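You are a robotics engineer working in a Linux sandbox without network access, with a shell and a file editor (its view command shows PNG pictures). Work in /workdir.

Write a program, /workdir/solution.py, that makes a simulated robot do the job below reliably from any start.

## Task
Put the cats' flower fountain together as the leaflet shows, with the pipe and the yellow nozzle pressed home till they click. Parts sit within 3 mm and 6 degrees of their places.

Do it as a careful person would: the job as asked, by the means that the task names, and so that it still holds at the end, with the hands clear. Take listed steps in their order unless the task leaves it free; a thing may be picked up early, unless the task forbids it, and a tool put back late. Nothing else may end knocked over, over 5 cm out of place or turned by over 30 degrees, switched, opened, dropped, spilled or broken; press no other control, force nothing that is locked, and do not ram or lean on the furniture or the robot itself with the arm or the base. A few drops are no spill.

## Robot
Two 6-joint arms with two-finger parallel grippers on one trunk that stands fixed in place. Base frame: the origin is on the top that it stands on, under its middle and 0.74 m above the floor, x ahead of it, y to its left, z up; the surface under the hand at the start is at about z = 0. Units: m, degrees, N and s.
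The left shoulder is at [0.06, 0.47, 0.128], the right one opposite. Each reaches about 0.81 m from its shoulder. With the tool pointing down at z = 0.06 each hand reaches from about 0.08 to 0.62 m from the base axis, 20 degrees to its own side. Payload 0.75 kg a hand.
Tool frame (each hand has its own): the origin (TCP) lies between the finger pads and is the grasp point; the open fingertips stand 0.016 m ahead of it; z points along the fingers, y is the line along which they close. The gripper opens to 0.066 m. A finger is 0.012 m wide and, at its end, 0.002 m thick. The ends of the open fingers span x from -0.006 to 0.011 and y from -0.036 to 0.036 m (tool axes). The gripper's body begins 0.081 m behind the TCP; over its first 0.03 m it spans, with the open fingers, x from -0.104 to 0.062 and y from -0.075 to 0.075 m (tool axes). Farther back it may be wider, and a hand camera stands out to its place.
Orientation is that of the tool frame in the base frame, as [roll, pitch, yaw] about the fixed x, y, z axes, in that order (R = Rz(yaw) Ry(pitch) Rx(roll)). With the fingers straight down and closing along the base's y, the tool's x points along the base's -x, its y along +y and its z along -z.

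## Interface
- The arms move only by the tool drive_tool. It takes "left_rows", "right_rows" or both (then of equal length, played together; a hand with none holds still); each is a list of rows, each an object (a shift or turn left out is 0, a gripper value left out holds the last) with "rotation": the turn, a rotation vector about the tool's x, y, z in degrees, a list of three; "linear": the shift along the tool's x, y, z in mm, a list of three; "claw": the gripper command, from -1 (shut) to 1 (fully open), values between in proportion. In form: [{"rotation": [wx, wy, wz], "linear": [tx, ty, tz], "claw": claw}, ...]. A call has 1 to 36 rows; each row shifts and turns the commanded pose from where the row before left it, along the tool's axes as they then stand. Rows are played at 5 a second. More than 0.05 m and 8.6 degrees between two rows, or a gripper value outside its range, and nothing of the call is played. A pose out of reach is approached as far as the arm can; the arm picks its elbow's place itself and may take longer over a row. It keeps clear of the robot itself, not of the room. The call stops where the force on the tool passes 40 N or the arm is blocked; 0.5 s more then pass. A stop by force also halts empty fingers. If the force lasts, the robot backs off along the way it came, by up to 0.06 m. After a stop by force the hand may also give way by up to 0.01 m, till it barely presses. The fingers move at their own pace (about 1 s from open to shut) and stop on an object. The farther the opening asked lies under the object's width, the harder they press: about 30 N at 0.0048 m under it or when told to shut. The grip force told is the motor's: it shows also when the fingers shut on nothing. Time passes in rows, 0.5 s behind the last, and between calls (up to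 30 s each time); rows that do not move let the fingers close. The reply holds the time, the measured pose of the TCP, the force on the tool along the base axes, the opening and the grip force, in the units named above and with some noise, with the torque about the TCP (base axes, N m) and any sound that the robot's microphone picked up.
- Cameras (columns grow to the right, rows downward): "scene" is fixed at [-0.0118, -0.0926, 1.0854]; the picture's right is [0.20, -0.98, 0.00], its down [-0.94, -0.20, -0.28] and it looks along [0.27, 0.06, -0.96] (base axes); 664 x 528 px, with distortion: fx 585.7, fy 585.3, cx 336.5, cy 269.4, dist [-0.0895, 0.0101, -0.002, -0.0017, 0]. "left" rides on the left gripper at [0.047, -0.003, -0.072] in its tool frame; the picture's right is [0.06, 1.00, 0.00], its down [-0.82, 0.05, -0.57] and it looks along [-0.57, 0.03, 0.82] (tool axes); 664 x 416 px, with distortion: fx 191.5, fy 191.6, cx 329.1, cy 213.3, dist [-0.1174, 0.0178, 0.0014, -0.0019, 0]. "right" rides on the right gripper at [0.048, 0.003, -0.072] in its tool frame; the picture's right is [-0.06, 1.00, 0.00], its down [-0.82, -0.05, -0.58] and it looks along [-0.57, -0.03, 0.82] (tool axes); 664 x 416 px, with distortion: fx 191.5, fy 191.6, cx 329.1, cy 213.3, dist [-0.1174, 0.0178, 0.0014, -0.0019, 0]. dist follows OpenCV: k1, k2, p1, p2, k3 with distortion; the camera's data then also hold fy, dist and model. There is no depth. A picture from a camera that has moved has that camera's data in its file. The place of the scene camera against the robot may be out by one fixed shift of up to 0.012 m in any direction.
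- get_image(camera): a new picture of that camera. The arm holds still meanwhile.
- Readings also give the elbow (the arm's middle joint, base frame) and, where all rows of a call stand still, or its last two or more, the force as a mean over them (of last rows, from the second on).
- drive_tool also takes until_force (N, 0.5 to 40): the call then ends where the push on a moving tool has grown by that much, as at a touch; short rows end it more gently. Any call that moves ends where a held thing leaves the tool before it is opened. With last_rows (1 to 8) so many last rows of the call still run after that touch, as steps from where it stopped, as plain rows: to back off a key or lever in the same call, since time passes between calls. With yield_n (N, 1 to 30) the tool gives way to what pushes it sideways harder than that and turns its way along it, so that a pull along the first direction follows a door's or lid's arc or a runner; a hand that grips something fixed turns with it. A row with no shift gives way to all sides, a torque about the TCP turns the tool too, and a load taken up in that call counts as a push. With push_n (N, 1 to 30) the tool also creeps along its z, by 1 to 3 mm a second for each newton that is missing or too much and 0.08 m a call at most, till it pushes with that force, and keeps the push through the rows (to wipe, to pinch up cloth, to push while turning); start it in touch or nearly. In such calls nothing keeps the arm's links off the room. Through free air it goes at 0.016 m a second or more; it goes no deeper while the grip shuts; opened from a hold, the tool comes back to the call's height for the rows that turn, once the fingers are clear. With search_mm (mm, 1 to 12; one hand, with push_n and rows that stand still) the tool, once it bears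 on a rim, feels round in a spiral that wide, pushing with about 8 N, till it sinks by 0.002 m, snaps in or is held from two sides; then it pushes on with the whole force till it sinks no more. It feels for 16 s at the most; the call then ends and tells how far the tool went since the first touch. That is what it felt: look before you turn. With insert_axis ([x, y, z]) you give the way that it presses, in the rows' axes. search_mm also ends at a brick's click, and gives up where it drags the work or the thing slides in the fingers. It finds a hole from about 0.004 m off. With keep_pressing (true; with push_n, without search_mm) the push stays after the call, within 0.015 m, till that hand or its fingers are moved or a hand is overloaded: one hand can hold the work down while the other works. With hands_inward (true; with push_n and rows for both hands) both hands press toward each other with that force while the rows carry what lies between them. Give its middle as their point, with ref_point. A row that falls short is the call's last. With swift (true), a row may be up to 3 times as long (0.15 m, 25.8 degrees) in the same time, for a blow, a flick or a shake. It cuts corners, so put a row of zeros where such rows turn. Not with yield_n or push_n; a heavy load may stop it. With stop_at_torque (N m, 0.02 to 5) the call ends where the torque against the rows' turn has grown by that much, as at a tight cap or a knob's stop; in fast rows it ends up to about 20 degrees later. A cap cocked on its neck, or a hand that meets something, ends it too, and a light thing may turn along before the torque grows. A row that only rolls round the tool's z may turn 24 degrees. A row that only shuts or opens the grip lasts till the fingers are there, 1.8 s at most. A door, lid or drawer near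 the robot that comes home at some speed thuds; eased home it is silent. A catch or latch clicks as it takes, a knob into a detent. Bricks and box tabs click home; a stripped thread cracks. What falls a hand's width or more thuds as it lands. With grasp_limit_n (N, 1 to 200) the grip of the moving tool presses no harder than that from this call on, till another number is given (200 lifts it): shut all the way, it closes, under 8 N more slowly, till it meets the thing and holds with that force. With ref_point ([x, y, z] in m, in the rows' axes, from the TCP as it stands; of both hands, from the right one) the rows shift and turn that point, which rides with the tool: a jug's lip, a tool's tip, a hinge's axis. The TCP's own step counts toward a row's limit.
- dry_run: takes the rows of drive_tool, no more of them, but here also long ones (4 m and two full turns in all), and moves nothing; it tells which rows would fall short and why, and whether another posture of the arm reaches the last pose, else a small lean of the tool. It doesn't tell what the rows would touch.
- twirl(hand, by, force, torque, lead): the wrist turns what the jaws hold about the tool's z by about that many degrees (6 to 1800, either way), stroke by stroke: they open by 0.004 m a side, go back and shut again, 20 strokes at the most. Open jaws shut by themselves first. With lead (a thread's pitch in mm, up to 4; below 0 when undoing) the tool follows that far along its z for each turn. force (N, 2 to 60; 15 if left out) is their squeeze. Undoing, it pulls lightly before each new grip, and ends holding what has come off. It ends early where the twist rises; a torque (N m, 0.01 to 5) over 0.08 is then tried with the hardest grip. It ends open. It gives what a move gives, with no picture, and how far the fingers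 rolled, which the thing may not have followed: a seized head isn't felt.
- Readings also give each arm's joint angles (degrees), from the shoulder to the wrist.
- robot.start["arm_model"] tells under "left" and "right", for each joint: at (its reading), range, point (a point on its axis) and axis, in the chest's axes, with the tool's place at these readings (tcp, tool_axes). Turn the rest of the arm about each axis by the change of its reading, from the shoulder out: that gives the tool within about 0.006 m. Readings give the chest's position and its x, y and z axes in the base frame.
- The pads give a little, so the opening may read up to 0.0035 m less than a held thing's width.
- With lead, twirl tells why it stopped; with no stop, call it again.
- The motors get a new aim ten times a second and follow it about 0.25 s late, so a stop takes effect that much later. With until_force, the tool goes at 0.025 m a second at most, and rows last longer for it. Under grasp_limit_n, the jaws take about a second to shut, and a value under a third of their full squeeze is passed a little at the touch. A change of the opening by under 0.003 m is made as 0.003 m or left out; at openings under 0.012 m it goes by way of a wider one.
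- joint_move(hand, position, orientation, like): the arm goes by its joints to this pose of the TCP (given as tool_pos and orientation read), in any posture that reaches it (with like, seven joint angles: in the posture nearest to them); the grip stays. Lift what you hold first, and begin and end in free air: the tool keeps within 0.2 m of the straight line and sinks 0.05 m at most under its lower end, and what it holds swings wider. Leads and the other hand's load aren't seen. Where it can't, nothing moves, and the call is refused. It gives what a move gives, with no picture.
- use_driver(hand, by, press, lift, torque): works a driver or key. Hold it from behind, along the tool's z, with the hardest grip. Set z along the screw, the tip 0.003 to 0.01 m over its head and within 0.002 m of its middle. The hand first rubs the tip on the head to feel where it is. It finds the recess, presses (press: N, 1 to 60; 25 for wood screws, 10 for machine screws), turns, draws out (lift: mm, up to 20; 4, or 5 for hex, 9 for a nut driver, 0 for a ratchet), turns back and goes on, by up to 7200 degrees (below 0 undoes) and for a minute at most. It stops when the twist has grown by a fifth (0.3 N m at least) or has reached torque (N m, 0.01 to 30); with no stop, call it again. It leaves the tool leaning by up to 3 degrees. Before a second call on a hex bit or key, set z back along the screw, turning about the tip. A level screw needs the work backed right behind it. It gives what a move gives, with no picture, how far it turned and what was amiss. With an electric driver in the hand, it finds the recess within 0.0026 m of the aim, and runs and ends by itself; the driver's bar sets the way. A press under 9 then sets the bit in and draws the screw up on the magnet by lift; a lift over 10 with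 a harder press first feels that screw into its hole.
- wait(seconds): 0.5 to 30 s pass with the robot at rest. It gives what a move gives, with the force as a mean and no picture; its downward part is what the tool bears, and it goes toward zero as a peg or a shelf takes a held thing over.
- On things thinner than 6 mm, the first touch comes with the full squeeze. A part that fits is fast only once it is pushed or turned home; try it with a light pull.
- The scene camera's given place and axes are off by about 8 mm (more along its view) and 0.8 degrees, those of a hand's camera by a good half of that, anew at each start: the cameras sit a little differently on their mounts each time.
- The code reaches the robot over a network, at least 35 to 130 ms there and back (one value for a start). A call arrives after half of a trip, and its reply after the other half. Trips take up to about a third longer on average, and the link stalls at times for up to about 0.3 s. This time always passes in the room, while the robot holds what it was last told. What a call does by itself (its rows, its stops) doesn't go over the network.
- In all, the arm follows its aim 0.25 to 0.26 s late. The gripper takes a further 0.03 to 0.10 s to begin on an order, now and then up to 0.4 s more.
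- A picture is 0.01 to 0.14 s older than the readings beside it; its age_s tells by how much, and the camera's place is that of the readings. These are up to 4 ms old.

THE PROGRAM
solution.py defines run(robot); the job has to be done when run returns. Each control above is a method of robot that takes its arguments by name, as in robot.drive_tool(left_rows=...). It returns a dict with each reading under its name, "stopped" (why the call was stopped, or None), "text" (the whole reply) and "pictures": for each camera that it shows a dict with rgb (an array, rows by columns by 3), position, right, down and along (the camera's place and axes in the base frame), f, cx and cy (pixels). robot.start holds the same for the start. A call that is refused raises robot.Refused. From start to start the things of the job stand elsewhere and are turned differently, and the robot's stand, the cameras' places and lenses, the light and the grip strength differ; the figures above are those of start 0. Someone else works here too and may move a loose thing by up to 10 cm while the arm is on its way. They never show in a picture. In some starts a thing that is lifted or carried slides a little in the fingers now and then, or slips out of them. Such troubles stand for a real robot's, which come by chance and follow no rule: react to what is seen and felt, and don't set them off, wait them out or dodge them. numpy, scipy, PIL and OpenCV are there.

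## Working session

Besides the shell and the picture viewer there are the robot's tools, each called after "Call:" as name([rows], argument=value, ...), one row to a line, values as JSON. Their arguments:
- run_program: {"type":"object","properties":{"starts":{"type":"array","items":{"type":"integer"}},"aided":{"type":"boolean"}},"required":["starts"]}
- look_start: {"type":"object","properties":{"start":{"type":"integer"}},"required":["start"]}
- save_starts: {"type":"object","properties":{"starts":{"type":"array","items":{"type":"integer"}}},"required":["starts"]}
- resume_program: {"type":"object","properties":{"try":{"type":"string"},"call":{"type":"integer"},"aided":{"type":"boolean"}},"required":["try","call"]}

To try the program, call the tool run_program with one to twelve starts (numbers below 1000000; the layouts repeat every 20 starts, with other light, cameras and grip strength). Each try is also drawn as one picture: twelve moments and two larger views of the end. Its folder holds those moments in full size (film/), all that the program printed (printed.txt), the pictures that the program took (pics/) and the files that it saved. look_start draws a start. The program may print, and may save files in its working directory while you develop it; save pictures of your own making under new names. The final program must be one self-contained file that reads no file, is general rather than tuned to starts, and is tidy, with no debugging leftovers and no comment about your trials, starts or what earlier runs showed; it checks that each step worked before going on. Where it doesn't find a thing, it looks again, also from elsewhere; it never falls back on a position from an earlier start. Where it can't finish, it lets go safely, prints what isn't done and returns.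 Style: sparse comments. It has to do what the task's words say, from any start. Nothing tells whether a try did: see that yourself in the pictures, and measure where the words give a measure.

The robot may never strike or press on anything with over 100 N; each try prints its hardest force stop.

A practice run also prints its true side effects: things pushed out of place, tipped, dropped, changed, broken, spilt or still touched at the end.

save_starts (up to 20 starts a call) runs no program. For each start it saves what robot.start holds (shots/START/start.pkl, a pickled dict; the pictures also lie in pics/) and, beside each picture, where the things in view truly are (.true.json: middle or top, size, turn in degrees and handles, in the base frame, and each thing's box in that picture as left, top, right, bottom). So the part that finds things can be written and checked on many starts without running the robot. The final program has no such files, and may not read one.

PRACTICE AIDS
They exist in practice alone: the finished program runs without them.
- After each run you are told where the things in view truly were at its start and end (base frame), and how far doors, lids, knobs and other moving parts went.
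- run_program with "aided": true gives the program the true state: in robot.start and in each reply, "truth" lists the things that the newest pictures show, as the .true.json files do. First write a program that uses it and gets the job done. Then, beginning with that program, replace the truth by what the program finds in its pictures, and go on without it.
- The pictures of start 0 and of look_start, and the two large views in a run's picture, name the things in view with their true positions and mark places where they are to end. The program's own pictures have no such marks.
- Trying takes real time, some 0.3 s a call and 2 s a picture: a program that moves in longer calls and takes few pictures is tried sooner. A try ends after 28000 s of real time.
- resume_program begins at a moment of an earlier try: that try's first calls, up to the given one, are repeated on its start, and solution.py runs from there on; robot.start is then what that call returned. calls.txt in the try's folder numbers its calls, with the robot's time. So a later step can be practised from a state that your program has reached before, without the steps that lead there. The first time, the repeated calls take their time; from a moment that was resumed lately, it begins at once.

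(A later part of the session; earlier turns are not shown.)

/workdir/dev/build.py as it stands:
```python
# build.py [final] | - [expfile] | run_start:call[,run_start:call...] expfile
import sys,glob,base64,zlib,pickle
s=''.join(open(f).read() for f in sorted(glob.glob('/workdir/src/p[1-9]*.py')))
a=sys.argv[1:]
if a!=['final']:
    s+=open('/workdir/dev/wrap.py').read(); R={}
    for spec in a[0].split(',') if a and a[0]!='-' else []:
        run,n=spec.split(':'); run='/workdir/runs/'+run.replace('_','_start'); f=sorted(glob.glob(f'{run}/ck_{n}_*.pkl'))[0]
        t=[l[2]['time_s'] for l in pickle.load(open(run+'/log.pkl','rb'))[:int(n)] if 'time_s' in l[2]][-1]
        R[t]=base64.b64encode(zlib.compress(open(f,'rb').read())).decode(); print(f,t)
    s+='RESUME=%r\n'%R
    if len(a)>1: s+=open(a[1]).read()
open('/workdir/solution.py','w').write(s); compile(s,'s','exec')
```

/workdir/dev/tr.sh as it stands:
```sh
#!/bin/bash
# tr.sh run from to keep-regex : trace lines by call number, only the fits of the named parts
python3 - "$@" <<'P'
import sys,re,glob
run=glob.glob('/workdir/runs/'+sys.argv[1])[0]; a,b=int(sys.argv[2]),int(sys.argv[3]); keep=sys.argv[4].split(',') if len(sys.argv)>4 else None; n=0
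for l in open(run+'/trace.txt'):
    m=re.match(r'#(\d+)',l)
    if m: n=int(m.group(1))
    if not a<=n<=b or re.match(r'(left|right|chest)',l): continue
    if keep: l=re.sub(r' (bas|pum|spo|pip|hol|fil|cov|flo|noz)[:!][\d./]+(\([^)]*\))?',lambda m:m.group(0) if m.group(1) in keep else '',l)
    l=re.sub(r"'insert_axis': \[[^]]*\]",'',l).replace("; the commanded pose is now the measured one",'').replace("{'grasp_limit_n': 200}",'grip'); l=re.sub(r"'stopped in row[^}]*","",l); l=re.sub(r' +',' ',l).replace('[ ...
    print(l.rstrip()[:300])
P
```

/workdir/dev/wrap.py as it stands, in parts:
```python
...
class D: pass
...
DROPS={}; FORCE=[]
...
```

Call:
run_program(starts=[119,133], aided=true)

```text
start 119: the program ran to its end; ended at 718 s after 433 calls; force stops 0; side effects: none; picture: runs/017_start119/film.png
truly, at the start (base frame, m): fountain basin middle [0.3, -0.031, 0.043], turned 29.0 degrees; fountain pump middle [0.27, 0.357, 0.026], turned -90.0 degrees; intake sponge middle [0.27, 0.29, 0.02], turned -90.0 degrees; filter holder middle [0.4, -0.345, 0.019], turned -90.0 degrees; carbon filter middle [0.267, -0.277, 0.017], turned 0.0 degrees; carbon filter middle [0.267, -0.413, 0.017], turned 0.0 degrees; fountain cover middle [0.403, 0.293, 0.019], turned -90.0 degrees; fountain flower middle [0.275, 0.163, 0.014], turned -90.0 degrees; riser pipe middle [0.27, 0.23, 0.054], turned -90.0 degrees; yellow nozzle middle [0.375, 0.153, 0.014], turned -90.0 degrees; flower fountain tray middle [0.355, 0.265, 0.013], turned -90.0 degrees; green shorts middle [0.365, 0.562, 0.036], its own corners (two of the hem, then the upper outer ends) [[0.404, 0.61, 0.005], [0.294, 0.59, 0.005], [0.277, 0.613, 0.03], [0.407, 0.653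, 0.009]], the middle of its top edge [0.279, 0.57, 0.049], 19% lying open; clothes basket middle [0.355, 0.56, 0.043], turned -90.0 degrees; flower fountain leaflet middle [0.618, -0.072, 0.133], turned -91.0 degrees; flower fountain tray middle [0.355, -0.345, 0.008], turned -90.0 degrees
truly, at the end (base frame, m): fountain basin middle [0.3, -0.031, 0.043], turned 29.0 degrees; filter holder middle [0.3, -0.029, 0.068], turned 29.0 degrees; carbon filter middle [0.252, -0.056, 0.07], turned 29.0 degrees; fountain cover middle [0.299, -0.03, 0.093], turned -151.0 degrees; fountain flower middle [0.299, -0.029, 0.116], turned -90.0 degrees; yellow nozzle middle [0.3, -0.03, 0.135], turned -63.0 degrees; green shorts middle [0.365, 0.562, 0.036], its own corners (two of the hem, then the upper outer ends) [[0.404, 0.61, 0.005], [0.294, 0.59, 0.005], [0.277, 0.613, 0.03], [0.407, 0.653, 0.009]], the middle of its top edge [0.279, 0.57, 0.049], 19% lying open; clothes basket middle [0.355, 0.56, 0.043], turned -90.0 degrees; flower fountain tray middle [0.355, -0.345, 0.008], turned -90.0 degrees; flower fountain tray middle [0.355, 0.265, 0.013], turned -90.0 degrees
The fountain is put together.
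calls 433 t 717.8 cpu 91

start 133: the program ran to its end; ended at 850 s after 518 calls; force stops 0; side effects: none; picture: runs/017_start133/film.png
truly, at the start (base frame, m): fountain basin middle [0.346, -0.062, 0.043], turned 172.0 degrees; fountain pump middle [0.265, 0.303, 0.026], turned -92.0 degrees; intake sponge middle [0.263, 0.237, 0.02], turned -92.0 degrees; filter holder middle [0.395, -0.39, 0.019], turned -94.0 degrees; carbon filter middle [0.267, -0.313, 0.017], turned -4.0 degrees; carbon filter middle [0.258, -0.448, 0.017], turned -4.0 degrees; fountain cover middle [0.396, 0.234, 0.019], turned -92.0 degrees; fountain flower middle [0.262, 0.109, 0.014], turned -92.0 degrees; riser pipe middle [0.26, 0.177, 0.054], turned -92.0 degrees; yellow nozzle middle [0.362, 0.095, 0.014], turned -92.0 degrees; flower fountain tray middle [0.346, 0.208, 0.013], turned -92.0 degrees; flower fountain leaflet middle [0.628, -0.084, 0.133], turned -90.0 degrees; flower fountain tray middle [0.35, -0.387, 0.008], turned -94.0 degrees; green shorts middle [0.365, 0.512, 0.036], its own corners (two of the hem, then the upper outer ends) [[0.404, 0.56, 0.005], [0.294, 0.54, 0.005], [0.277, 0.563, 0.03], [0.407, 0.603, 0.009]], the middle of its top edge [0.279, 0.52, 0.049], 19% lying open; clothes basket middle [0.355, 0.51, 0.043], turned -90.0 degrees
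truly, at the end (base frame, m): fountain basin middle [0.346, -0.063, 0.043], turned 172.0 degrees; filter holder middle [0.346, -0.062, 0.068], turned -8.0 degrees; carbon filter middle [0.291, -0.055, 0.07], turned -8.0 degrees; fountain cover middle [0.346, -0.063, 0.093], turned -8.0 degrees; fountain flower middle [0.346, -0.063, 0.116], turned -67.0 degrees; yellow nozzle middle [0.346, -0.063, 0.135], turned -63.0 degrees; green shorts middle [0.365, 0.512, 0.036], its own corners (two of the hem, then the upper outer ends) [[0.404, 0.56, 0.005], [0.294, 0.54, 0.005], [0.277, 0.563, 0.03], [0.407, 0.603, 0.009]], the middle of its top edge [0.279, 0.52, 0.049], 19% lying open; clothes basket middle [0.355, 0.51, 0.043], turned -90.0 degrees; flower fountain tray middle [0.35, -0.387, 0.008], turned -94.0 degrees; flower fountain tray middle [0.346, 0.208, 0.013], turned -92.0 degrees
Trouble with the filter: the filter is not where it was.
The fountain is put together.
calls 518 t 850.2 cpu 102
```

```bash
cd /workdir; python3 dev/sum.py '017_*'; python3 dev/end.py '017_*'; n=$(grep -m1 '== recover' runs/017_start133/trace.txt | awk '{print $NF}'); dev/tr.sh 017_start133 $((n-4)) $((n+16)) fil
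```

```text
119: |pum@26 l(24,270,10).. i |spo@67 l(26,0,0)... i |pip@104 l(38,150,10)... i snap(18.4) |hol@155 r(21,75,0)... i |fil@212 r(19,180,-10)... i |fil@248 r(19,180,0).... i |cov@284 l(22,75,10).. i |flo@337 l(15,120,10)... i |noz@384 l(12,120,10)... i snap(16.9) end 433
133: |pum@25 l(24,90,0) DOWN |pum@49 r(24,270,0)... i |spo@88 l(26,0,0) DOWN |spo@113 r(26,180,0).. i |pip@151 l(38,330,30).. i..... i snap(18.9) |hol@215 r(21,90,0)... i |fil@276 r(19,180,-10). i |fil@310 r(19,180,0) T317<the filter is not where it was> |fil@317 RECOVER317 cT r(19,180,0)..... i |cov@363 l(22,315,30)..... i |flo@419 l(15,0,30)... i |noz@466 l(12,60,30)..... i snap(21.9) end 518
017_start119 snaps 2  filter-(-2 1 0 y0 t0)
017_start133 snaps 2 
#313 t534.7 r 3 grip [264.8 -311.9 185.6] F [4.9 3.9 1.3] w40.7
#314 RIGHT fil:0.92/163/1.2(8.7 0.4 0.1 y0.3 t0/0)
#315 t537.9 r 11 [264.6 -310.8 78.4] F [0.9 -0.7 3.1] w40.7
#316 RIGHT fil!0.07/133/0.4(4.7 76.4 0.1 y0.3 t0/0)
#317 t540.7 r 8 [265.1 -311.2 170.3] F [-0.2 0.7 -4.7] w40.7
== TROUBLE in fetch the filter is not where it was
== TROUBLE in advance the filter is not where it was
== advance filter call 317
== recover filter call 317
#318 t543.1 r 9 [267.6 -436.8 239.3] F [0.1 1.4 -4.2] w40.7
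#319 SCENE fil:0.93/127/0.1
 guess scene 0.85[281 -392 9] u[-0.0 0.0 1.0] TRUE ([0.271, -0.389, 0.017], 0)
== confirm filter call 319
#320 t546.3 r 8 [281.7 -385.7 210.8] F [-5.3 -3.1 -3.7] w40.7
#321 RIGHT
 guess right 0.88[279 -389 17] u[0.0 0.0 1.0] TRUE ([0.271, -0.389, 0.017], 0)
#322 t550.5 r 14 [201.7 -364.8 200.2] F [4.5 2.5 3.0] w40.7
#323 RIGHT fil:0.93/96/1.2
#324 t555.8 r 21 [248.9 -451.0 198.1] F [-3.1 3.5 -4.4] w40.7
#325 RIGHT fil:0.69/100/1.5
 judge 0.88 [280 -388 16] u[-0.0 0.0 1.0]
 judge 0.88 [280 -388 16] u[0.0 -0.0 1.0]
#326 RIGHT fil:0.72/100/1.1 fil:0.94/167/1.1(9.4 2.1 -3.2 y0.3 t0/0)
== confirm -> True
== fetch filter call 326
== plan filter [298.3 -54.4 58.0]/173 call 326
== plan -> [right,g(19,180,0),[298.3 -54.4 58.0]/173,True]
#327 t561.5 r 17 [271.1 -380.8 181.6] F [-3.1 -2.9 -4.3] w40.7
#328 t562.7 r 3 grip [271.3 -380.7 181.8] F [-3.8 -2.2 -3.6] w40.7
#329 RIGHT fil:0.97/163/3.2(9.1 0.7 0.5 y0.4 t0/0)
#330 t565.8 r 11 [270.5 -384.7 80.1] F [0.6 1.6 2.9] w40.7
#331 RIGHT fil:0.70/138/1.9(9.0 0.6 0.4 y0.6 t0/0)
#332 t568.1 r 5 [272.4 -386.3 47.7] F [-0.8 1.7 3.8] w40.7
#333 RIGHT fil:0.73/129/1.6(9.0 0.6 0.1 y0.5 t0/0)
```

```bash
cd /workdir; cat > dev/x_drop.py <<'E'
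_run0=_run
def _run(r):
    early=D.rng.random()<EARLY
    DROPS.update(dict(pump=.6,sponge=.6,pipe=.7,flower=.5,nozzle=.5,cover=.4) if early else dict(holder=.7,filter=.6,cover=.7,flower=.7,nozzle=.7))
    _run0(r)
EARLY=0.55
E
python3 dev/build.py - dev/x_drop.py
```

```text
(no output)
```

Call:
run_program(starts=[120,121,122,123,124,125,126,127], aided=true)

```text
start 120: the program ran to its end; ended at 939 s after 552 calls; force stops 0; side effects: none; picture: runs/018_start120/film.png
truly, at the start (base frame, m): fountain basin middle [0.378, -0.045, 0.043], turned 136.0 degrees; fountain pump middle [0.248, 0.338, 0.026], turned -88.0 degrees; intake sponge middle [0.25, 0.271, 0.02], turned -88.0 degrees; filter holder middle [0.392, -0.378, 0.019], turned -96.0 degrees; carbon filter middle [0.268, -0.295, 0.017], turned -6.0 degrees; carbon filter middle [0.253, -0.431, 0.017], turned -6.0 degrees; fountain cover middle [0.383, 0.279, 0.019], turned -88.0 degrees; fountain flower middle [0.26, 0.144, 0.014], turned -88.0 degrees; riser pipe middle [0.252, 0.211, 0.054], turned -88.0 degrees; yellow nozzle middle [0.36, 0.138, 0.014], turned -88.0 degrees; flower fountain tray middle [0.336, 0.249, 0.013], turned -88.0 degrees; flower fountain leaflet middle [0.623, -0.028, 0.133], turned -90.0 degrees; flower fountain tray middle [0.348, -0.373, 0.008], turned -96.0 degrees; green shorts middle [0.365, 0.562, 0.036], its own corners (two of the hem, then the upper outer ends) [[0.404, 0.61, 0.005], [0.294, 0.59, 0.005], [0.277, 0.613, 0.03], [0.407, 0.653, 0.009]], the middle of its top edge [0.279, 0.57, 0.049], 19% lying open; clothes basket middle [0.355, 0.56, 0.043], turned -90.0 degrees
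truly, at the end (base frame, m): fountain basin middle [0.378, -0.045, 0.043], turned 136.0 degrees; filter holder middle [0.379, -0.045, 0.068], turned 136.0 degrees; carbon filter middle [0.338, -0.005, 0.07], turned -44.0 degrees; fountain cover middle [0.379, -0.045, 0.093], turned -44.0 degrees; fountain flower middle [0.378, -0.045, 0.116], turned -162.0 degrees; yellow nozzle middle [0.379, -0.045, 0.135], turned -20.0 degrees; flower fountain tray middle [0.348, -0.373, 0.008], turned -96.0 degrees; green shorts middle [0.365, 0.562, 0.036], its own corners (two of the hem, then the upper outer ends) [[0.404, 0.61, 0.005], [0.294, 0.59, 0.005], [0.277, 0.613, 0.03], [0.407, 0.653, 0.009]], the middle of its top edge [0.279, 0.57, 0.049], 19% lying open; clothes basket middle [0.355, 0.56, 0.043], turned -90.0 degrees; flower fountain tray middle [0.336, 0.249, 0.013], turned -88.0 degrees
Trouble with the holder: the holder is not where it was.
Trouble with the holder: the holder has slipped out of the fingers.
Trouble with the filter: the filter has slipped out of the fingers.
Trouble with the filter: the filter has slipped out of the fingers.
Trouble with the cover: the cover has slipped out of the fingers.
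The fountain is put together.
calls 552 t 939.0 cpu 113

start 121: the program ran to its end; ended at 1167 s after 683 calls; force stops 0; side effects: none; picture: runs/018_start121/film.png
truly, at the start (base frame, m): fountain basin middle [0.28, -0.03, 0.043], turned -154.0 degrees; fountain pump middle [0.259, 0.356, 0.026], turned -90.0 degrees; intake sponge middle [0.259, 0.289, 0.02], turned -90.0 degrees; filter holder middle [0.391, -0.375, 0.019], turned -83.0 degrees; carbon filter middle [0.25, -0.325, 0.017], turned 7.0 degrees; carbon filter middle [0.268, -0.46, 0.017], turned 7.0 degrees; fountain cover middle [0.392, 0.292, 0.019], turned -90.0 degrees; fountain flower middle [0.263, 0.162, 0.014], turned -90.0 degrees; riser pipe middle [0.258, 0.229, 0.054], turned -90.0 degrees; yellow nozzle middle [0.363, 0.152, 0.014], turned -90.0 degrees; flower fountain tray middle [0.344, 0.264, 0.013], turned -90.0 degrees; flower fountain leaflet middle [0.614, 0.025, 0.133], turned -93.0 degrees; green shorts middle [0.365, 0.562, 0.036], its own corners (two of the hem, then the upper outer ends) [[0.404, 0.61, 0.005], [0.294, 0.59, 0.005], [0.277, 0.613, 0.03], [0.407, 0.653, 0.009]], the middle of its top edge [0.279, 0.57, 0.049], 19% lying open; clothes basket middle [0.355, 0.56, 0.043], turned -90.0 degrees; flower fountain tray middle [0.346, -0.381, 0.008], turned -83.0 degrees
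truly, at the end (base frame, m): fountain basin middle [0.28, -0.03, 0.043], turned -154.0 degrees; filter holder middle [0.28, -0.03, 0.068], turned 26.0 degrees; carbon filter middle [0.229, -0.056, 0.07], turned 26.0 degrees; fountain cover middle [0.28, -0.031, 0.093], turned -154.0 degrees; fountain flower middle [0.28, -0.031, 0.116], turned -34.0 degrees; yellow nozzle middle [0.28, -0.031, 0.135], turned -103.0 degrees; green shorts middle [0.365, 0.562, 0.036], its own corners (two of the hem, then the upper outer ends) [[0.404, 0.61, 0.005], [0.294, 0.59, 0.005], [0.277, 0.613, 0.03], [0.407, 0.653, 0.009]], the middle of its top edge [0.279, 0.57, 0.049], 19% lying open; flower fountain tray middle [0.346, -0.381, 0.008], turned -83.0 degrees; clothes basket middle [0.355, 0.56, 0.043], turned -90.0 degrees; flower fountain tray middle [0.344, 0.263, 0.013], turned -90.0 degrees
Trouble with the sponge: the sponge has slipped out of the fingers.
Trouble with the pipe: the pipe has slipped out of the fingers.
Trouble with the holder: the holder has slipped out of the fingers.
Trouble with the nozzle: the nozzle has slipped out of the fingers.
The fountain is put together.
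calls 683 t 1167.2 cpu 159

start 122: the program ran to its end; ended at 1042 s after 587 calls; force stops 0; side effects: none; picture: runs/018_start122/film.png
truly, at the start (base frame, m): fountain basin middle [0.356, -0.048, 0.043], turned -6.0 degrees; fountain pump middle [0.227, 0.331, 0.026], turned -78.0 degrees; intake sponge middle [0.241, 0.266, 0.02], turned -78.0 degrees; filter holder middle [0.407, -0.38, 0.019], turned -91.0 degrees; carbon filter middle [0.276, -0.309, 0.017], turned -1.0 degrees; carbon filter middle [0.272, -0.445, 0.017], turned -1.0 degrees; fountain cover middle [0.37, 0.297, 0.019], turned -78.0 degrees; fountain flower middle [0.272, 0.143, 0.014], turned -78.0 degrees; riser pipe middle [0.253, 0.207, 0.054], turned -78.0 degrees; yellow nozzle middle [0.372, 0.154, 0.014], turned -78.0 degrees; flower fountain tray middle [0.329, 0.259, 0.013], turned -78.0 degrees; flower fountain leaflet middle [0.625, -0.04, 0.133], turned -90.0 degrees; flower fountain tray middle [0.362, -0.379, 0.008], turned -91.0 degrees; green shorts middle [0.365, 0.562, 0.036], its own corners (two of the hem, then the upper outer ends) [[0.404, 0.61, 0.005], [0.294, 0.59, 0.005], [0.277, 0.613, 0.03], [0.407, 0.653, 0.009]], the middle of its top edge [0.279, 0.57, 0.049], 19% lying open; clothes basket middle [0.355, 0.56, 0.043], turned -90.0 degrees
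truly, at the end (base frame, m): fountain basin middle [0.356, -0.048, 0.043], turned -6.0 degrees; filter holder middle [0.356, -0.048, 0.068], turned -6.0 degrees; carbon filter middle [0.3, -0.042, 0.07], turned -6.0 degrees; fountain cover middle [0.356, -0.047, 0.093], turned 174.0 degrees; fountain flower middle [0.356, -0.048, 0.116], turned -65.0 degrees; yellow nozzle middle [0.356, -0.048, 0.135], turned -77.0 degrees; green shorts middle [0.365, 0.562, 0.036], its own corners (two of the hem, then the upper outer ends) [[0.404, 0.61, 0.005], [0.294, 0.59, 0.005], [0.277, 0.613, 0.03], [0.407, 0.653, 0.009]], the middle of its top edge [0.279, 0.57, 0.049], 19% lying open; clothes basket middle [0.355, 0.56, 0.043], turned -90.0 degrees; flower fountain tray middle [0.362, -0.379, 0.008], turned -91.0 degrees; flower fountain tray middle [0.329, 0.259, 0.013], turned -78.0 degrees
Trouble with the pipe: the pipe has slipped out of the fingers.
Trouble with the nozzle: the nozzle has slipped out of the fingers.
The fountain is put together.
calls 587 t 1041.9 cpu 168

start 123: the program ran to its end; ended at 1442 s after 869 calls; force stops 0; side effects: none; picture: runs/018_start123/film.png
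truly, at the start (base frame, m): fountain basin middle [0.314, -0.039, 0.043], turned -6.0 degrees; fountain pump middle [0.276, 0.359, 0.026], turned -91.0 degrees; intake sponge middle [0.275, 0.292, 0.02], turned -91.0 degrees; filter holder middle [0.393, -0.375, 0.019], turned -92.0 degrees; carbon filter middle [0.262, -0.302, 0.017], turned -2.0 degrees; carbon filter middle [0.258, -0.438, 0.017], turned -2.0 degrees; fountain cover middle [0.409, 0.293, 0.019], turned -91.0 degrees; fountain flower middle [0.279, 0.165, 0.014], turned -91.0 degrees; riser pipe middle [0.275, 0.232, 0.054], turned -91.0 degrees; yellow nozzle middle [0.379, 0.154, 0.014], turned -91.0 degrees; flower fountain tray middle [0.36, 0.266, 0.013], turned -91.0 degrees; flower fountain leaflet middle [0.626, -0.057, 0.133], turned -90.0 degrees; flower fountain tray middle [0.348, -0.373, 0.008], turned -92.0 degrees; green shorts middle [0.365, 0.562, 0.036], its own corners (two of the hem, then the upper outer ends) [[0.404, 0.61, 0.005], [0.294, 0.59, 0.005], [0.277, 0.613, 0.03], [0.407, 0.653, 0.009]], the middle of its top edge [0.279, 0.57, 0.049], 19% lying open; clothes basket middle [0.355, 0.56, 0.043], turned -90.0 degrees
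truly, at the end (base frame, m): fountain basin middle [0.315, -0.04, 0.043], turned -6.0 degrees; filter holder middle [0.316, -0.041, 0.068], turned -6.0 degrees; carbon filter middle [0.26, -0.035, 0.07], turned -6.0 degrees; fountain cover middle [0.316, -0.041, 0.093], turned 174.0 degrees; fountain flower middle [0.315, -0.041, 0.116], turned -69.0 degrees; yellow nozzle middle [0.315, -0.04, 0.135], turned 108.0 degrees; flower fountain tray middle [0.348, -0.373, 0.008], turned -92.0 degrees; green shorts middle [0.365, 0.562, 0.036], its own corners (two of the hem, then the upper outer ends) [[0.404, 0.61, 0.005], [0.294, 0.59, 0.005], [0.277, 0.613, 0.03], [0.407, 0.653, 0.009]], the middle of its top edge [0.279, 0.57, 0.049], 19% lying open; clothes basket middle [0.355, 0.56, 0.043], turned -90.0 degrees; flower fountain tray middle [0.36, 0.265, 0.013], turned -91.0 degrees
Trouble with the holder: the holder has slipped out of the fingers.
Trouble with the holder: the holder is not where it was.
Trouble with the filter: the filter has slipped out of the fingers.
Trouble with the cover: the cover has slipped out of the fingers.
Trouble with the flower: the flower has slipped out of the fingers.
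Trouble with the nozzle: the nozzle has slipped out of the fingers.
Trouble with the nozzle: the nozzle does not go in.
Trouble with the nozzle: the nozzle does not go in.
Trouble with the nozzle: the nozzle is not where it was.
The fountain is put together.
calls 869 t 1442.3 cpu 200

start 124: the program ran to its end; ended at 993 s after 577 calls; force stops 0; side effects: none; picture: runs/018_start124/film.png
truly, at the start (base frame, m): fountain basin middle [0.324, -0.11, 0.043], turned 88.0 degrees; fountain pump middle [0.263, 0.293, 0.026], turned -91.0 degrees; intake sponge middle [0.262, 0.226, 0.02], turned -91.0 degrees; filter holder middle [0.41, -0.386, 0.019], turned -89.0 degrees; carbon filter middle [0.275, -0.321, 0.017], turned 1.0 degrees; carbon filter middle [0.279, -0.457, 0.017], turned 1.0 degrees; fountain cover middle [0.395, 0.226, 0.019], turned -91.0 degrees; fountain flower middle [0.265, 0.099, 0.014], turned -91.0 degrees; riser pipe middle [0.261, 0.166, 0.054], turned -91.0 degrees; yellow nozzle middle [0.365, 0.087, 0.014], turned -91.0 degrees; flower fountain tray middle [0.346, 0.199, 0.013], turned -91.0 degrees; flower fountain tray middle [0.365, -0.387, 0.008], turned -89.0 degrees; flower fountain leaflet middle [0.625, -0.09, 0.133], turned -90.0 degrees; green shorts middle [0.365, 0.512, 0.036], its own corners (two of the hem, then the upper outer ends) [[0.404, 0.56, 0.005], [0.294, 0.54, 0.005], [0.277, 0.563, 0.03], [0.407, 0.603, 0.009]], the middle of its top edge [0.279, 0.52, 0.049], 19% lying open; clothes basket middle [0.355, 0.51, 0.043], turned -90.0 degrees
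truly, at the end (base frame, m): fountain basin middle [0.324, -0.11, 0.043], turned 88.0 degrees; carbon filter middle [0.327, -0.054, 0.07], turned 88.0 degrees; carbon filter middle [0.323, -0.166, 0.07], turned 88.0 degrees; fountain cover middle [0.324, -0.111, 0.093], turned 88.0 degrees; fountain flower middle [0.201, -0.01, 0.009], turned 117.0 degrees; riser pipe middle [0.324, -0.11, 0.085], turned 14.0 degrees; yellow nozzle middle [0.365, 0.087, 0.014], turned -91.0 degrees; green shorts middle [0.365, 0.512, 0.036], its own corners (two of the hem, then the upper outer ends) [[0.404, 0.56, 0.005], [0.294, 0.54, 0.005], [0.277, 0.563, 0.03], [0.407, 0.603, 0.009]], the middle of its top edge [0.279, 0.52, 0.049], 19% lying open; clothes basket middle [0.355, 0.51, 0.043], turned -90.0 degrees; flower fountain tray middle [0.365, -0.387, 0.008], turned -89.0 degrees; flower fountain tray middle [0.346, 0.199, 0.013], turned -91.0 degrees
Trouble with the filter: the filter has slipped out of the fingers.
Trouble with the filter: the filter has slipped out of the fingers.
Trouble with the filter: the filter has slipped out of the fingers.
Trouble with the cover: the cover has slipped out of the fingers.
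Trouble with the flower: the flower is not where it was.
Trouble with the flower: the flower has slipped out of the fingers.
Trouble with the flower: no hand can take the flower to its place.
Trouble with the flower: no hand can take the flower to its place.
Trouble with the flower: no hand can take the flower to its place.
Trouble with the flower: no hand can take the flower to its place.
Trouble with the flower: no hand can take the flower to its place.
Trouble with the flower: no hand can take the flower to its place.
Trouble with the flower: no hand can take the flower to its place.
Trouble with the flower: no hand can take the flower to its place.
Trouble with the flower: no hand can take the flower to its place.
Stopped: the flower would not go into its place. Not in place: flower, nozzle
calls 577 t 993.2 cpu 141

start 125: the program ran to its end; ended at 260 s after 111 calls; force stops 0; side effects: none; picture: runs/018_start125/film.png
truly, at the start (base frame, m): fountain basin middle [0.319, -0.053, 0.043], turned 92.0 degrees; fountain pump middle [0.27, 0.307, 0.026], turned -90.0 degrees; intake sponge middle [0.27, 0.24, 0.02], turned -90.0 degrees; filter holder middle [0.39, -0.356, 0.019], turned -95.0 degrees; carbon filter middle [0.263, -0.277, 0.017], turned -5.0 degrees; carbon filter middle [0.252, -0.413, 0.017], turned -5.0 degrees; fountain cover middle [0.403, 0.243, 0.019], turned -90.0 degrees; fountain flower middle [0.275, 0.113, 0.014], turned -90.0 degrees; riser pipe middle [0.27, 0.18, 0.054], turned -90.0 degrees; yellow nozzle middle [0.375, 0.103, 0.014], turned -90.0 degrees; flower fountain tray middle [0.355, 0.215, 0.013], turned -90.0 degrees; flower fountain leaflet middle [0.623, -0.071, 0.133], turned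 -90.0 degrees; flower fountain tray middle [0.345, -0.352, 0.008], turned -95.0 degrees; green shorts middle [0.365, 0.512, 0.036], its own corners (two of the hem, then the upper outer ends) [[0.404, 0.56, 0.005], [0.294, 0.54, 0.005], [0.277, 0.563, 0.03], [0.407, 0.603, 0.009]], the middle of its top edge [0.279, 0.52, 0.049], 19% lying open; clothes basket middle [0.355, 0.51, 0.043], turned -90.0 degrees
truly, at the end (base frame, m): fountain basin middle [0.319, -0.053, 0.043], turned 92.0 degrees; fountain pump middle [0.178, 0.369, 0.017], turned 152.0 degrees; intake sponge middle [0.27, 0.24, 0.02], turned -90.0 degrees; filter holder middle [0.39, -0.356, 0.019], turned -95.0 degrees; carbon filter middle [0.263, -0.277, 0.017], turned -5.0 degrees; carbon filter middle [0.252, -0.413, 0.017], turned -5.0 degrees; fountain cover middle [0.404, 0.243, 0.019], turned -90.0 degrees; fountain flower middle [0.275, 0.113, 0.014], turned -90.0 degrees; riser pipe middle [0.27, 0.18, 0.054], turned -90.0 degrees; yellow nozzle middle [0.375, 0.103, 0.014], turned -90.0 degrees; green shorts middle [0.365, 0.512, 0.036], its own corners (two of the hem, then the upper outer ends) [[0.404, 0.56, 0.005], [0.294, 0.54, 0.005], [0.277, 0.563, 0.03], [0.407, 0.603, 0.009]], the middle of its top edge [0.279, 0.52, 0.049], 19% lying open; clothes basket middle [0.355, 0.51, 0.043], turned -90.0 degrees; flower fountain tray middle [0.345, -0.352, 0.008], turned -95.0 degrees; flower fountain tray middle [0.355, 0.215, 0.013], turned -90.0 degrees
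Trouble with the pump: the pump has slipped out of the fingers.
Trouble with the pump: no hand can take the pump to its place.
Trouble with the pump: no hand can take the pump to its place.
Trouble with the pump: no hand can take the pump to its place.
Trouble with the pump: no hand can take the pump to its place.
Trouble with the pump: no hand can take the pump to its place.
Trouble with the pump: no hand can take the pump to its place.
Trouble with the pump: no hand can take the pump to its place.
Trouble with the pump: no hand can take the pump to its place.
Trouble with the pump: no hand can take the pump to its place.
Stopped: the pump would not go into its place. Not in place: pump, sponge, pipe, holder, filter, filter, cover, flower, nozzle
calls 111 t 259.9 cpu 52

start 126: the program ran to its end; ended at 321 s after 170 calls; force stops 0; side effects: none; picture: runs/018_start126/film.png
truly, at the start (base frame, m): fountain basin middle [0.288, 0.061, 0.043], turned -99.0 degrees; fountain pump middle [0.265, 0.463, 0.026], turned -91.0 degrees; intake sponge middle [0.263, 0.396, 0.02], turned -91.0 degrees; filter holder middle [0.396, -0.271, 0.019], turned -86.0 degrees; carbon filter middle [0.258, -0.212, 0.017], turned 4.0 degrees; carbon filter middle [0.267, -0.348, 0.017], turned 4.0 degrees; fountain cover middle [0.396, 0.396, 0.019], turned -91.0 degrees; fountain flower middle [0.265, 0.269, 0.014], turned -91.0 degrees; riser pipe middle [0.262, 0.336, 0.054], turned -91.0 degrees; yellow nozzle middle [0.365, 0.257, 0.014], turned -91.0 degrees; flower fountain tray middle [0.347, 0.369, 0.013], turned -91.0 degrees; flower fountain tray middle [0.351, -0.274, 0.008], turned -86.0 degrees; green shorts middle [0.364, 0.662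, 0.036], its own corners (two of the hem, then the upper outer ends) [[0.404, 0.71, 0.005], [0.294, 0.691, 0.005], [0.277, 0.713, 0.03], [0.407, 0.753, 0.009]], the middle of its top edge [0.279, 0.67, 0.049], 19% lying open; clothes basket middle [0.355, 0.66, 0.043], turned -90.0 degrees
truly, at the end (base frame, m): fountain basin middle [0.288, 0.061, 0.043], turned -99.0 degrees; fountain pump middle [0.288, 0.053, 0.027], turned -99.0 degrees; intake sponge middle [0.282, 0.015, 0.021], turned 81.0 degrees; filter holder middle [0.396, -0.271, 0.019], turned -86.0 degrees; carbon filter middle [0.258, -0.212, 0.017], turned 4.0 degrees; carbon filter middle [0.267, -0.348, 0.017], turned 4.0 degrees; fountain cover middle [0.396, 0.396, 0.019], turned -91.0 degrees; fountain flower middle [0.265, 0.269, 0.014], turned -91.0 degrees; riser pipe middle [0.226, 0.34, 0.011], turned -10.0 degrees; yellow nozzle middle [0.365, 0.257, 0.014], turned -91.0 degrees; flower fountain tray middle [0.347, 0.369, 0.013], turned -91.0 degrees; flower fountain tray middle [0.351, -0.274, 0.008], turned -86.0 degrees; green shorts middle [0.364, 0.662, 0.036], its own corners (two of the hem, then the upper outer ends) [[0.404, 0.71, 0.005], [0.294, 0.691, 0.005], [0.277, 0.713, 0.03], [0.407, 0.753, 0.009]], the middle of its top edge [0.279, 0.67, 0.049], 19% lying open; clothes basket middle [0.355, 0.66, 0.043], turned -90.0 degrees
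Trouble with the sponge: the sponge has slipped out of the fingers.
Trouble with the pipe: the pipe has slipped out of the fingers.
Trouble with the pipe: no hand can take the pipe to its place.
Trouble with the pipe: no hand can take the pipe to its place.
Trouble with the pipe: no hand can take the pipe to its place.
Trouble with the pipe: no hand can take the pipe to its place.
Trouble with the pipe: no hand can take the pipe to its place.
Trouble with the pipe: no hand can take the pipe to its place.
Trouble with the pipe: no hand can take the pipe to its place.
Trouble with the pipe: no hand can take the pipe to its place.
Trouble with the pipe: no hand can take the pipe to its place.
Trouble with the pipe: no hand can take the pipe to its place.
Trouble with the pipe: no hand can take the pipe to its place.
Stopped: the pipe would not go into its place. Not in place: pipe, holder, filter, filter, cover, flower, nozzle
calls 170 t 320.9 cpu 72

start 127: the program ran to its end; ended at 750 s after 309 calls; force stops 0; side effects: none; picture: runs/018_start127/film.png
truly, at the start (base frame, m): fountain basin middle [0.331, 0.057, 0.043], turned -98.0 degrees; fountain pump middle [0.226, 0.439, 0.026], turned -91.0 degrees; intake sponge middle [0.224, 0.372, 0.02], turned -91.0 degrees; filter holder middle [0.35, -0.269, 0.019], turned -87.0 degrees; carbon filter middle [0.214, -0.208, 0.017], turned 3.0 degrees; carbon filter middle [0.221, -0.344, 0.017], turned 3.0 degrees; fountain cover middle [0.357, 0.372, 0.019], turned -91.0 degrees; fountain flower middle [0.227, 0.245, 0.014], turned -91.0 degrees; riser pipe middle [0.223, 0.312, 0.054], turned -91.0 degrees; yellow nozzle middle [0.326, 0.233, 0.014], turned -91.0 degrees;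 flower fountain tray middle [0.306, -0.271, 0.008], turned -87.0 degrees; flower fountain tray middle [0.309, 0.345, 0.013], turned -91.0 degrees; green shorts middle [0.314, 0.662, 0.036], its own corners (two of the hem, then the upper outer ends) [[0.354, 0.71, 0.005], [0.244, 0.691, 0.005], [0.227, 0.713, 0.03], [0.357, 0.753, 0.009]], the middle of its top edge [0.229, 0.67, 0.049], 19% lying open; clothes basket middle [0.305, 0.66, 0.043], turned -90.0 degrees
truly, at the end (base frame, m): fountain basin middle [0.331, 0.057, 0.043], turned -98.0 degrees; fountain pump middle [0.2, 0.456, 0.026], turned -90.0 degrees; intake sponge middle [0.224, 0.372, 0.02], turned -91.0 degrees; filter holder middle [0.35, -0.269, 0.019], turned -87.0 degrees; carbon filter middle [0.214, -0.208, 0.017], turned 3.0 degrees; carbon filter middle [0.221, -0.344, 0.017], turned 3.0 degrees; fountain cover middle [0.357, 0.372, 0.019], turned -91.0 degrees; fountain flower middle [0.227, 0.245, 0.014], turned -91.0 degrees; riser pipe middle [0.223, 0.312, 0.054], turned -91.0 degrees; yellow nozzle middle [0.326, 0.233, 0.014], turned -91.0 degrees; flower fountain tray middle [0.306, -0.271, 0.008], turned -87.0 degrees; flower fountain tray middle [0.309, 0.345, 0.013], turned -91.0 degrees; green shorts middle [0.314, 0.662, 0.036], its own corners (two of the hem, then the upper outer ends) [[0.354, 0.71, 0.005], [0.244, 0.691, 0.005], [0.227, 0.713, 0.03], [0.357, 0.753, 0.009]], the middle of its top edge [0.229, 0.67, 0.049], 19% lying open; clothes basket middle [0.305, 0.66, 0.043], turned -90.0 degrees
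Trouble with the pump: the pump is not where it was.
Trouble with the pump: the grip on the pump failed.
Trouble with the pump: the grip on the pump failed.
Trouble with the pump: the grip on the pump failed.
Trouble with the pump: the grip on the pump failed.
Trouble with the pump: the grip on the pump failed.
Trouble with the pump: the grip on the pump failed.
Trouble with the pump: the grip on the pump failed.
Trouble with the pump: the grip on the pump failed.
Trouble with the pump: the grip on the pump failed.
Trouble with the pump: the grip on the pump failed.
Trouble with the pump: the grip on the pump failed.
Stopped: the pump would not go into its place. Not in place: pump, sponge, pipe, holder, filter, filter, cover, flower, nozzle
calls 309 t 750.4 cpu 255
```

```bash
cd /workdir; ls; ls dev; wc -l src/*.py; export OMP_NUM_THREADS=1; python3 dev/sum.py '018_*' 2>&1 | head -150
```

```text
dev
pics
runs
shots
solution.py
src
src_old
start0
T4.pkl
T4b.pkl
base0.py
bench.py
build.py
c1.py
c10.py
c11.py
c12.py
c2.py
c3.py
c4.py
c5.py
c6.py
c7.py
c8.py
c9.py
cal.py
cams_007_start1.pkl
cams_007_start10.pkl
crop.py
e1.py
e2.py
e3.py
e4.py
e5.py
end.py
ins.py
kin.py
lib.py
mont.py
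par.pkl
par2.pkl
pj.py
plot.py
rel.py
sh.py
snap.py
sum.py
t1.py
t10.py
t11.py
t12.py
t2.py
t3.py
t4.py
t5.py
t6.py
t7.py
t8.py
t9.py
tr.sh
tt.py
vw.py
wrap.py
x_cheat.py
x_drop.py
x_fric.py
x_press.py
  302 src/p1_shapes.py
  291 src/p2_vision.py
  247 src/p3_arm.py
  259 src/p4_eyes.py
  174 src/p5_plan.py
  469 src/p6_task.py
 1742 total
120: |pum@27 l(24,180,20)... i |spo@62 l(26,0,10).. i |pip@97 l(38,330,30). i snap(20.9) |hol@145 r(21,105,10) T153<the holder is not where it was> |hol@153 RECOVER153 cT r(21,105,10) DROP thud(-4.5) T181<der has slipped out of the fingers> |hol@181 RECOVER181 cT r(21,150,-10)..... i |fil@252 r(19,270,10) DROP T271<ter has slipped out of the fingers> |fil@271 RECOVER271 cT r(19,90,10).... i.. i |fil@324 r(19,270,10) DROP T340<ter has slipped out of the fingers> |fil@340 RECOVER340 cT r(19,90,10)..... i |cov@386 l(22,345,30) DROP T403<ver has slipped out of the fingers> |cov@403 RECOVER403 cT l(22,345,30)... i |flo@465 r(15,180,38)... i |noz@506 l(12,90,30).. i snap(17.1) end 552
121: |pum@27 l(24,90,10).... i.. i |spo@76 l(26,0,20) DROP thud(-2.7) T93<nge has slipped out of the fingers> |spo@93 RECOVER93 cT l(26,0,10)..... i |pip@143 l(38,105,10) DROP thud(-2.8) T163<ipe has slipped out of the fingers> |pip@163 RECOVER163 cT l(82,255,60)... i UNSEATED217 |pip@217 r(38,90,0).. i..... i snap(19.4) |hol@284 r(21,45,0) STOP301 T302<der has slipped out of the fingers> |hol@302 RECOVER302 cT r(21,90,0)..... i... i |fil@396 r(19,180,-10).... i |fil@436 r(19,180,0)... i |cov@471 l(22,75,10)..... i..... i |flo@554 l(15,0,10)... i |noz@601 l(12,90,10) DROP T622<zle has slipped out of the fingers> |noz@622 RECOVER622 cT l(12,180,10)... i snap(14.4) end 683
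122: |pum@25 l(24,0,0) DOWN DROP |pum@50 r(24,0,0)... i |spo@90 l(26,0,0) DOWN |spo@116 r(26,0,10).... i |pip@156 l(38,150,20) DROP T176<ipe has slipped out of the fingers> |pip@176 RECOVER176 cF cT r(38,195,38). i. i feel snap(22.2) |hol@262 r(21,90,10)... i |fil@321 r(19,270,-10).... i |fil@360 r(19,180,0). i |cov@392 l(22,135,30).. i... i |flo@460 l(15,60,20).. i |noz@506 l(12,90,20) DROP T526<zle has slipped out of the fingers> |noz@526 RECOVER526 cT r(12,270,20)... i snap(22.7) end 587
123: |pum@27 l(24,90,-10)... i.. i feel |spo@71 l(26,0,30)... i |pip@110 l(38,45,20).... i.... i snap(23.7) |hol@173 r(21,105,0) STOP188 T188<der has slipped out of the fingers> |hol@188 RECOVER188 cT r(21,105,0) T204<the holder is not where it was> |hol@204 RECOVER204 cT r(21,105,0). i |fil@268 r(19,180,-10)... i |fil@304 r(19,180,0) DROP thud(-3.6) T322<ter has slipped out of the fingers> |fil@322 RECOVER322 cT r(19,180,0).. i UNSEATED368 |fil@368 r(19,270,0)... i |cov@401 l(22,120,20) DROP T421<ver has slipped out of the fingers> |cov@421 RECOVER421 cT l(22,180,30).. i |flo@483 l(15,240,20) DROP T500<wer has slipped out of the fingers> |flo@500 RECOVER500 cT l(15,60,20)... i |noz@556 l(12,135,20) DROP T574<zle has slipped out of the fingers> |noz@574 RECOVER574 cT l(12,285,60,d3). i... i.. i..... i.. i.... i T674<the nozzle does not go in> |noz@674.... i..... i.... i..... i..... i.... i T753<the nozzle does not go in> |noz@753 DOWN |noz@764 r(12,45,0) T768<the nozzle is not where it was> |noz@768 RECOVER768 cT r(12,90,-60)... i UNSEATED822 |noz@822 r(12,285,0)... i snap(15.0) end 869
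124: |pum@25 l(24,90,0) DOWN |pum@50 r(24,0,0)... i |spo@90 l(26,0,0) DOWN |spo@115 r(26,180,0)... i.. i |pip@162 l(38,315,30).. i snap(15.3) |hol@210 r(21,105,0)... i |fil@272 r(19,0,0) DROP T288<ter has slipped out of the fingers> |fil@288 RECOVER288 cT r(19,0,0) STOP314 T314<ter has slipped out of the fingers> |fil@314 RECOVER314 cT r(19,180,0).. i |fil@359 r(19,0,0) DROP T376<ter has slipped out of the fingers> |fil@376 RECOVER376 cT r(19,180,0).... i |cov@425 l(22,0,38) DROP T446<ver has slipped out of the fingers> |cov@446 RECOVER446 cT l(22,165,38)... i |flo@511 l(15,300,38) T515<the flower is not where it was> |flo@515 RECOVER515 cT l(15,240,-15) DOWN |flo@548 r(15,0,0) DROP T566<wer has slipped out of the fingers> |flo@566 RECOVER566 cT T576<d can take the flower to its place> |flo@576 T576<d can take the flower to its place> |flo@576 T576<d can take the flower to its place> |flo@576 T576<d can take the flower to its place> |flo@576 T576<d can take the flower to its place> |flo@576 T576<d can take the flower to its place> |flo@576 T576<d can take the flower to its place> |flo@576 T576<d can take the flower to its place> |flo@576 T576<d can take the flower to its place> end 577
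125: |pum@27 l(24,180,10) DROP T44<ump has slipped out of the fingers> |pum@44 RECOVER44 cT l(24,180,-60,d3) DOWN |pum@78 l(24,0,52) DOWN thud(-3.6) |pum@109 T109<and can take the pump to its place> |pum@109 T109<and can take the pump to its place> |pum@109 T109<and can take the pump to its place> |pum@109 T109<and can take the pump to its place> |pum@109 T109<and can take the pump to its place> |pum@109 T109<and can take the pump to its place> |pum@109 T109<and can take the pump to its place> |pum@109 T109<and can take the pump to its place> |pum@109 T109<and can take the pump to its place> end 111
126: |pum@28 l(24,90,0).. i |spo@63 l(26,0,0) DROP thud(-2.8) T80<nge has slipped out of the fingers> |spo@80 RECOVER80 cT l(26,180,-10)..... i.. i |pip@140 l(38,105,0) DROP thud(-2.3) T159<ipe has slipped out of the fingers> |pip@159 RECOVER159 cT T169<and can take the pipe to its place> |pip@169 T169<and can take the pipe to its place> |pip@169 T169<and can take the pipe to its place> |pip@169 T169<and can take the pipe to its place> |pip@169 T169<and can take the pipe to its place> |pip@169 T169<and can take the pipe to its place> |pip@169 T169<and can take the pipe to its place> |pip@169 T169<and can take the pipe to its place> |pip@169 T169<and can take the pipe to its place> |pip@169 T169<and can take the pipe to its place> |pip@169 T169<and can take the pipe to its place> end 170
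127: |pum@27 l(24,90,0) T33<the pump is not where it was> |pum@33 RECOVER33 cT l(24,0,0) T58<the grip on the pump failed> |pum@58 RECOVER58 cT l(24,180,0) T83<the grip on the pump failed> |pum@83 RECOVER83 cT l(24,180,20) T108<the grip on the pump failed> |pum@108 RECOVER108 cT l(24,180,38) T133<the grip on the pump failed> |pum@133 RECOVER133 cT l(24,0,0) T158<the grip on the pump failed> |pum@158 RECOVER158 cT l(24,180,0) T183<the grip on the pump failed> |pum@183 RECOVER183 cT l(24,180,20) T208<the grip on the pump failed> |pum@208 RECOVER208 cT l(24,180,38) T233<the grip on the pump failed> |pum@233 RECOVER233 cT l(24,0,0) T258<the grip on the pump failed> |pum@258 RECOVER258 cT l(24,180,0) T283<the grip on the pump failed> |pum@283 RECOVER283 cT l(24,180,20) T308<the grip on the pump failed> end 309
```

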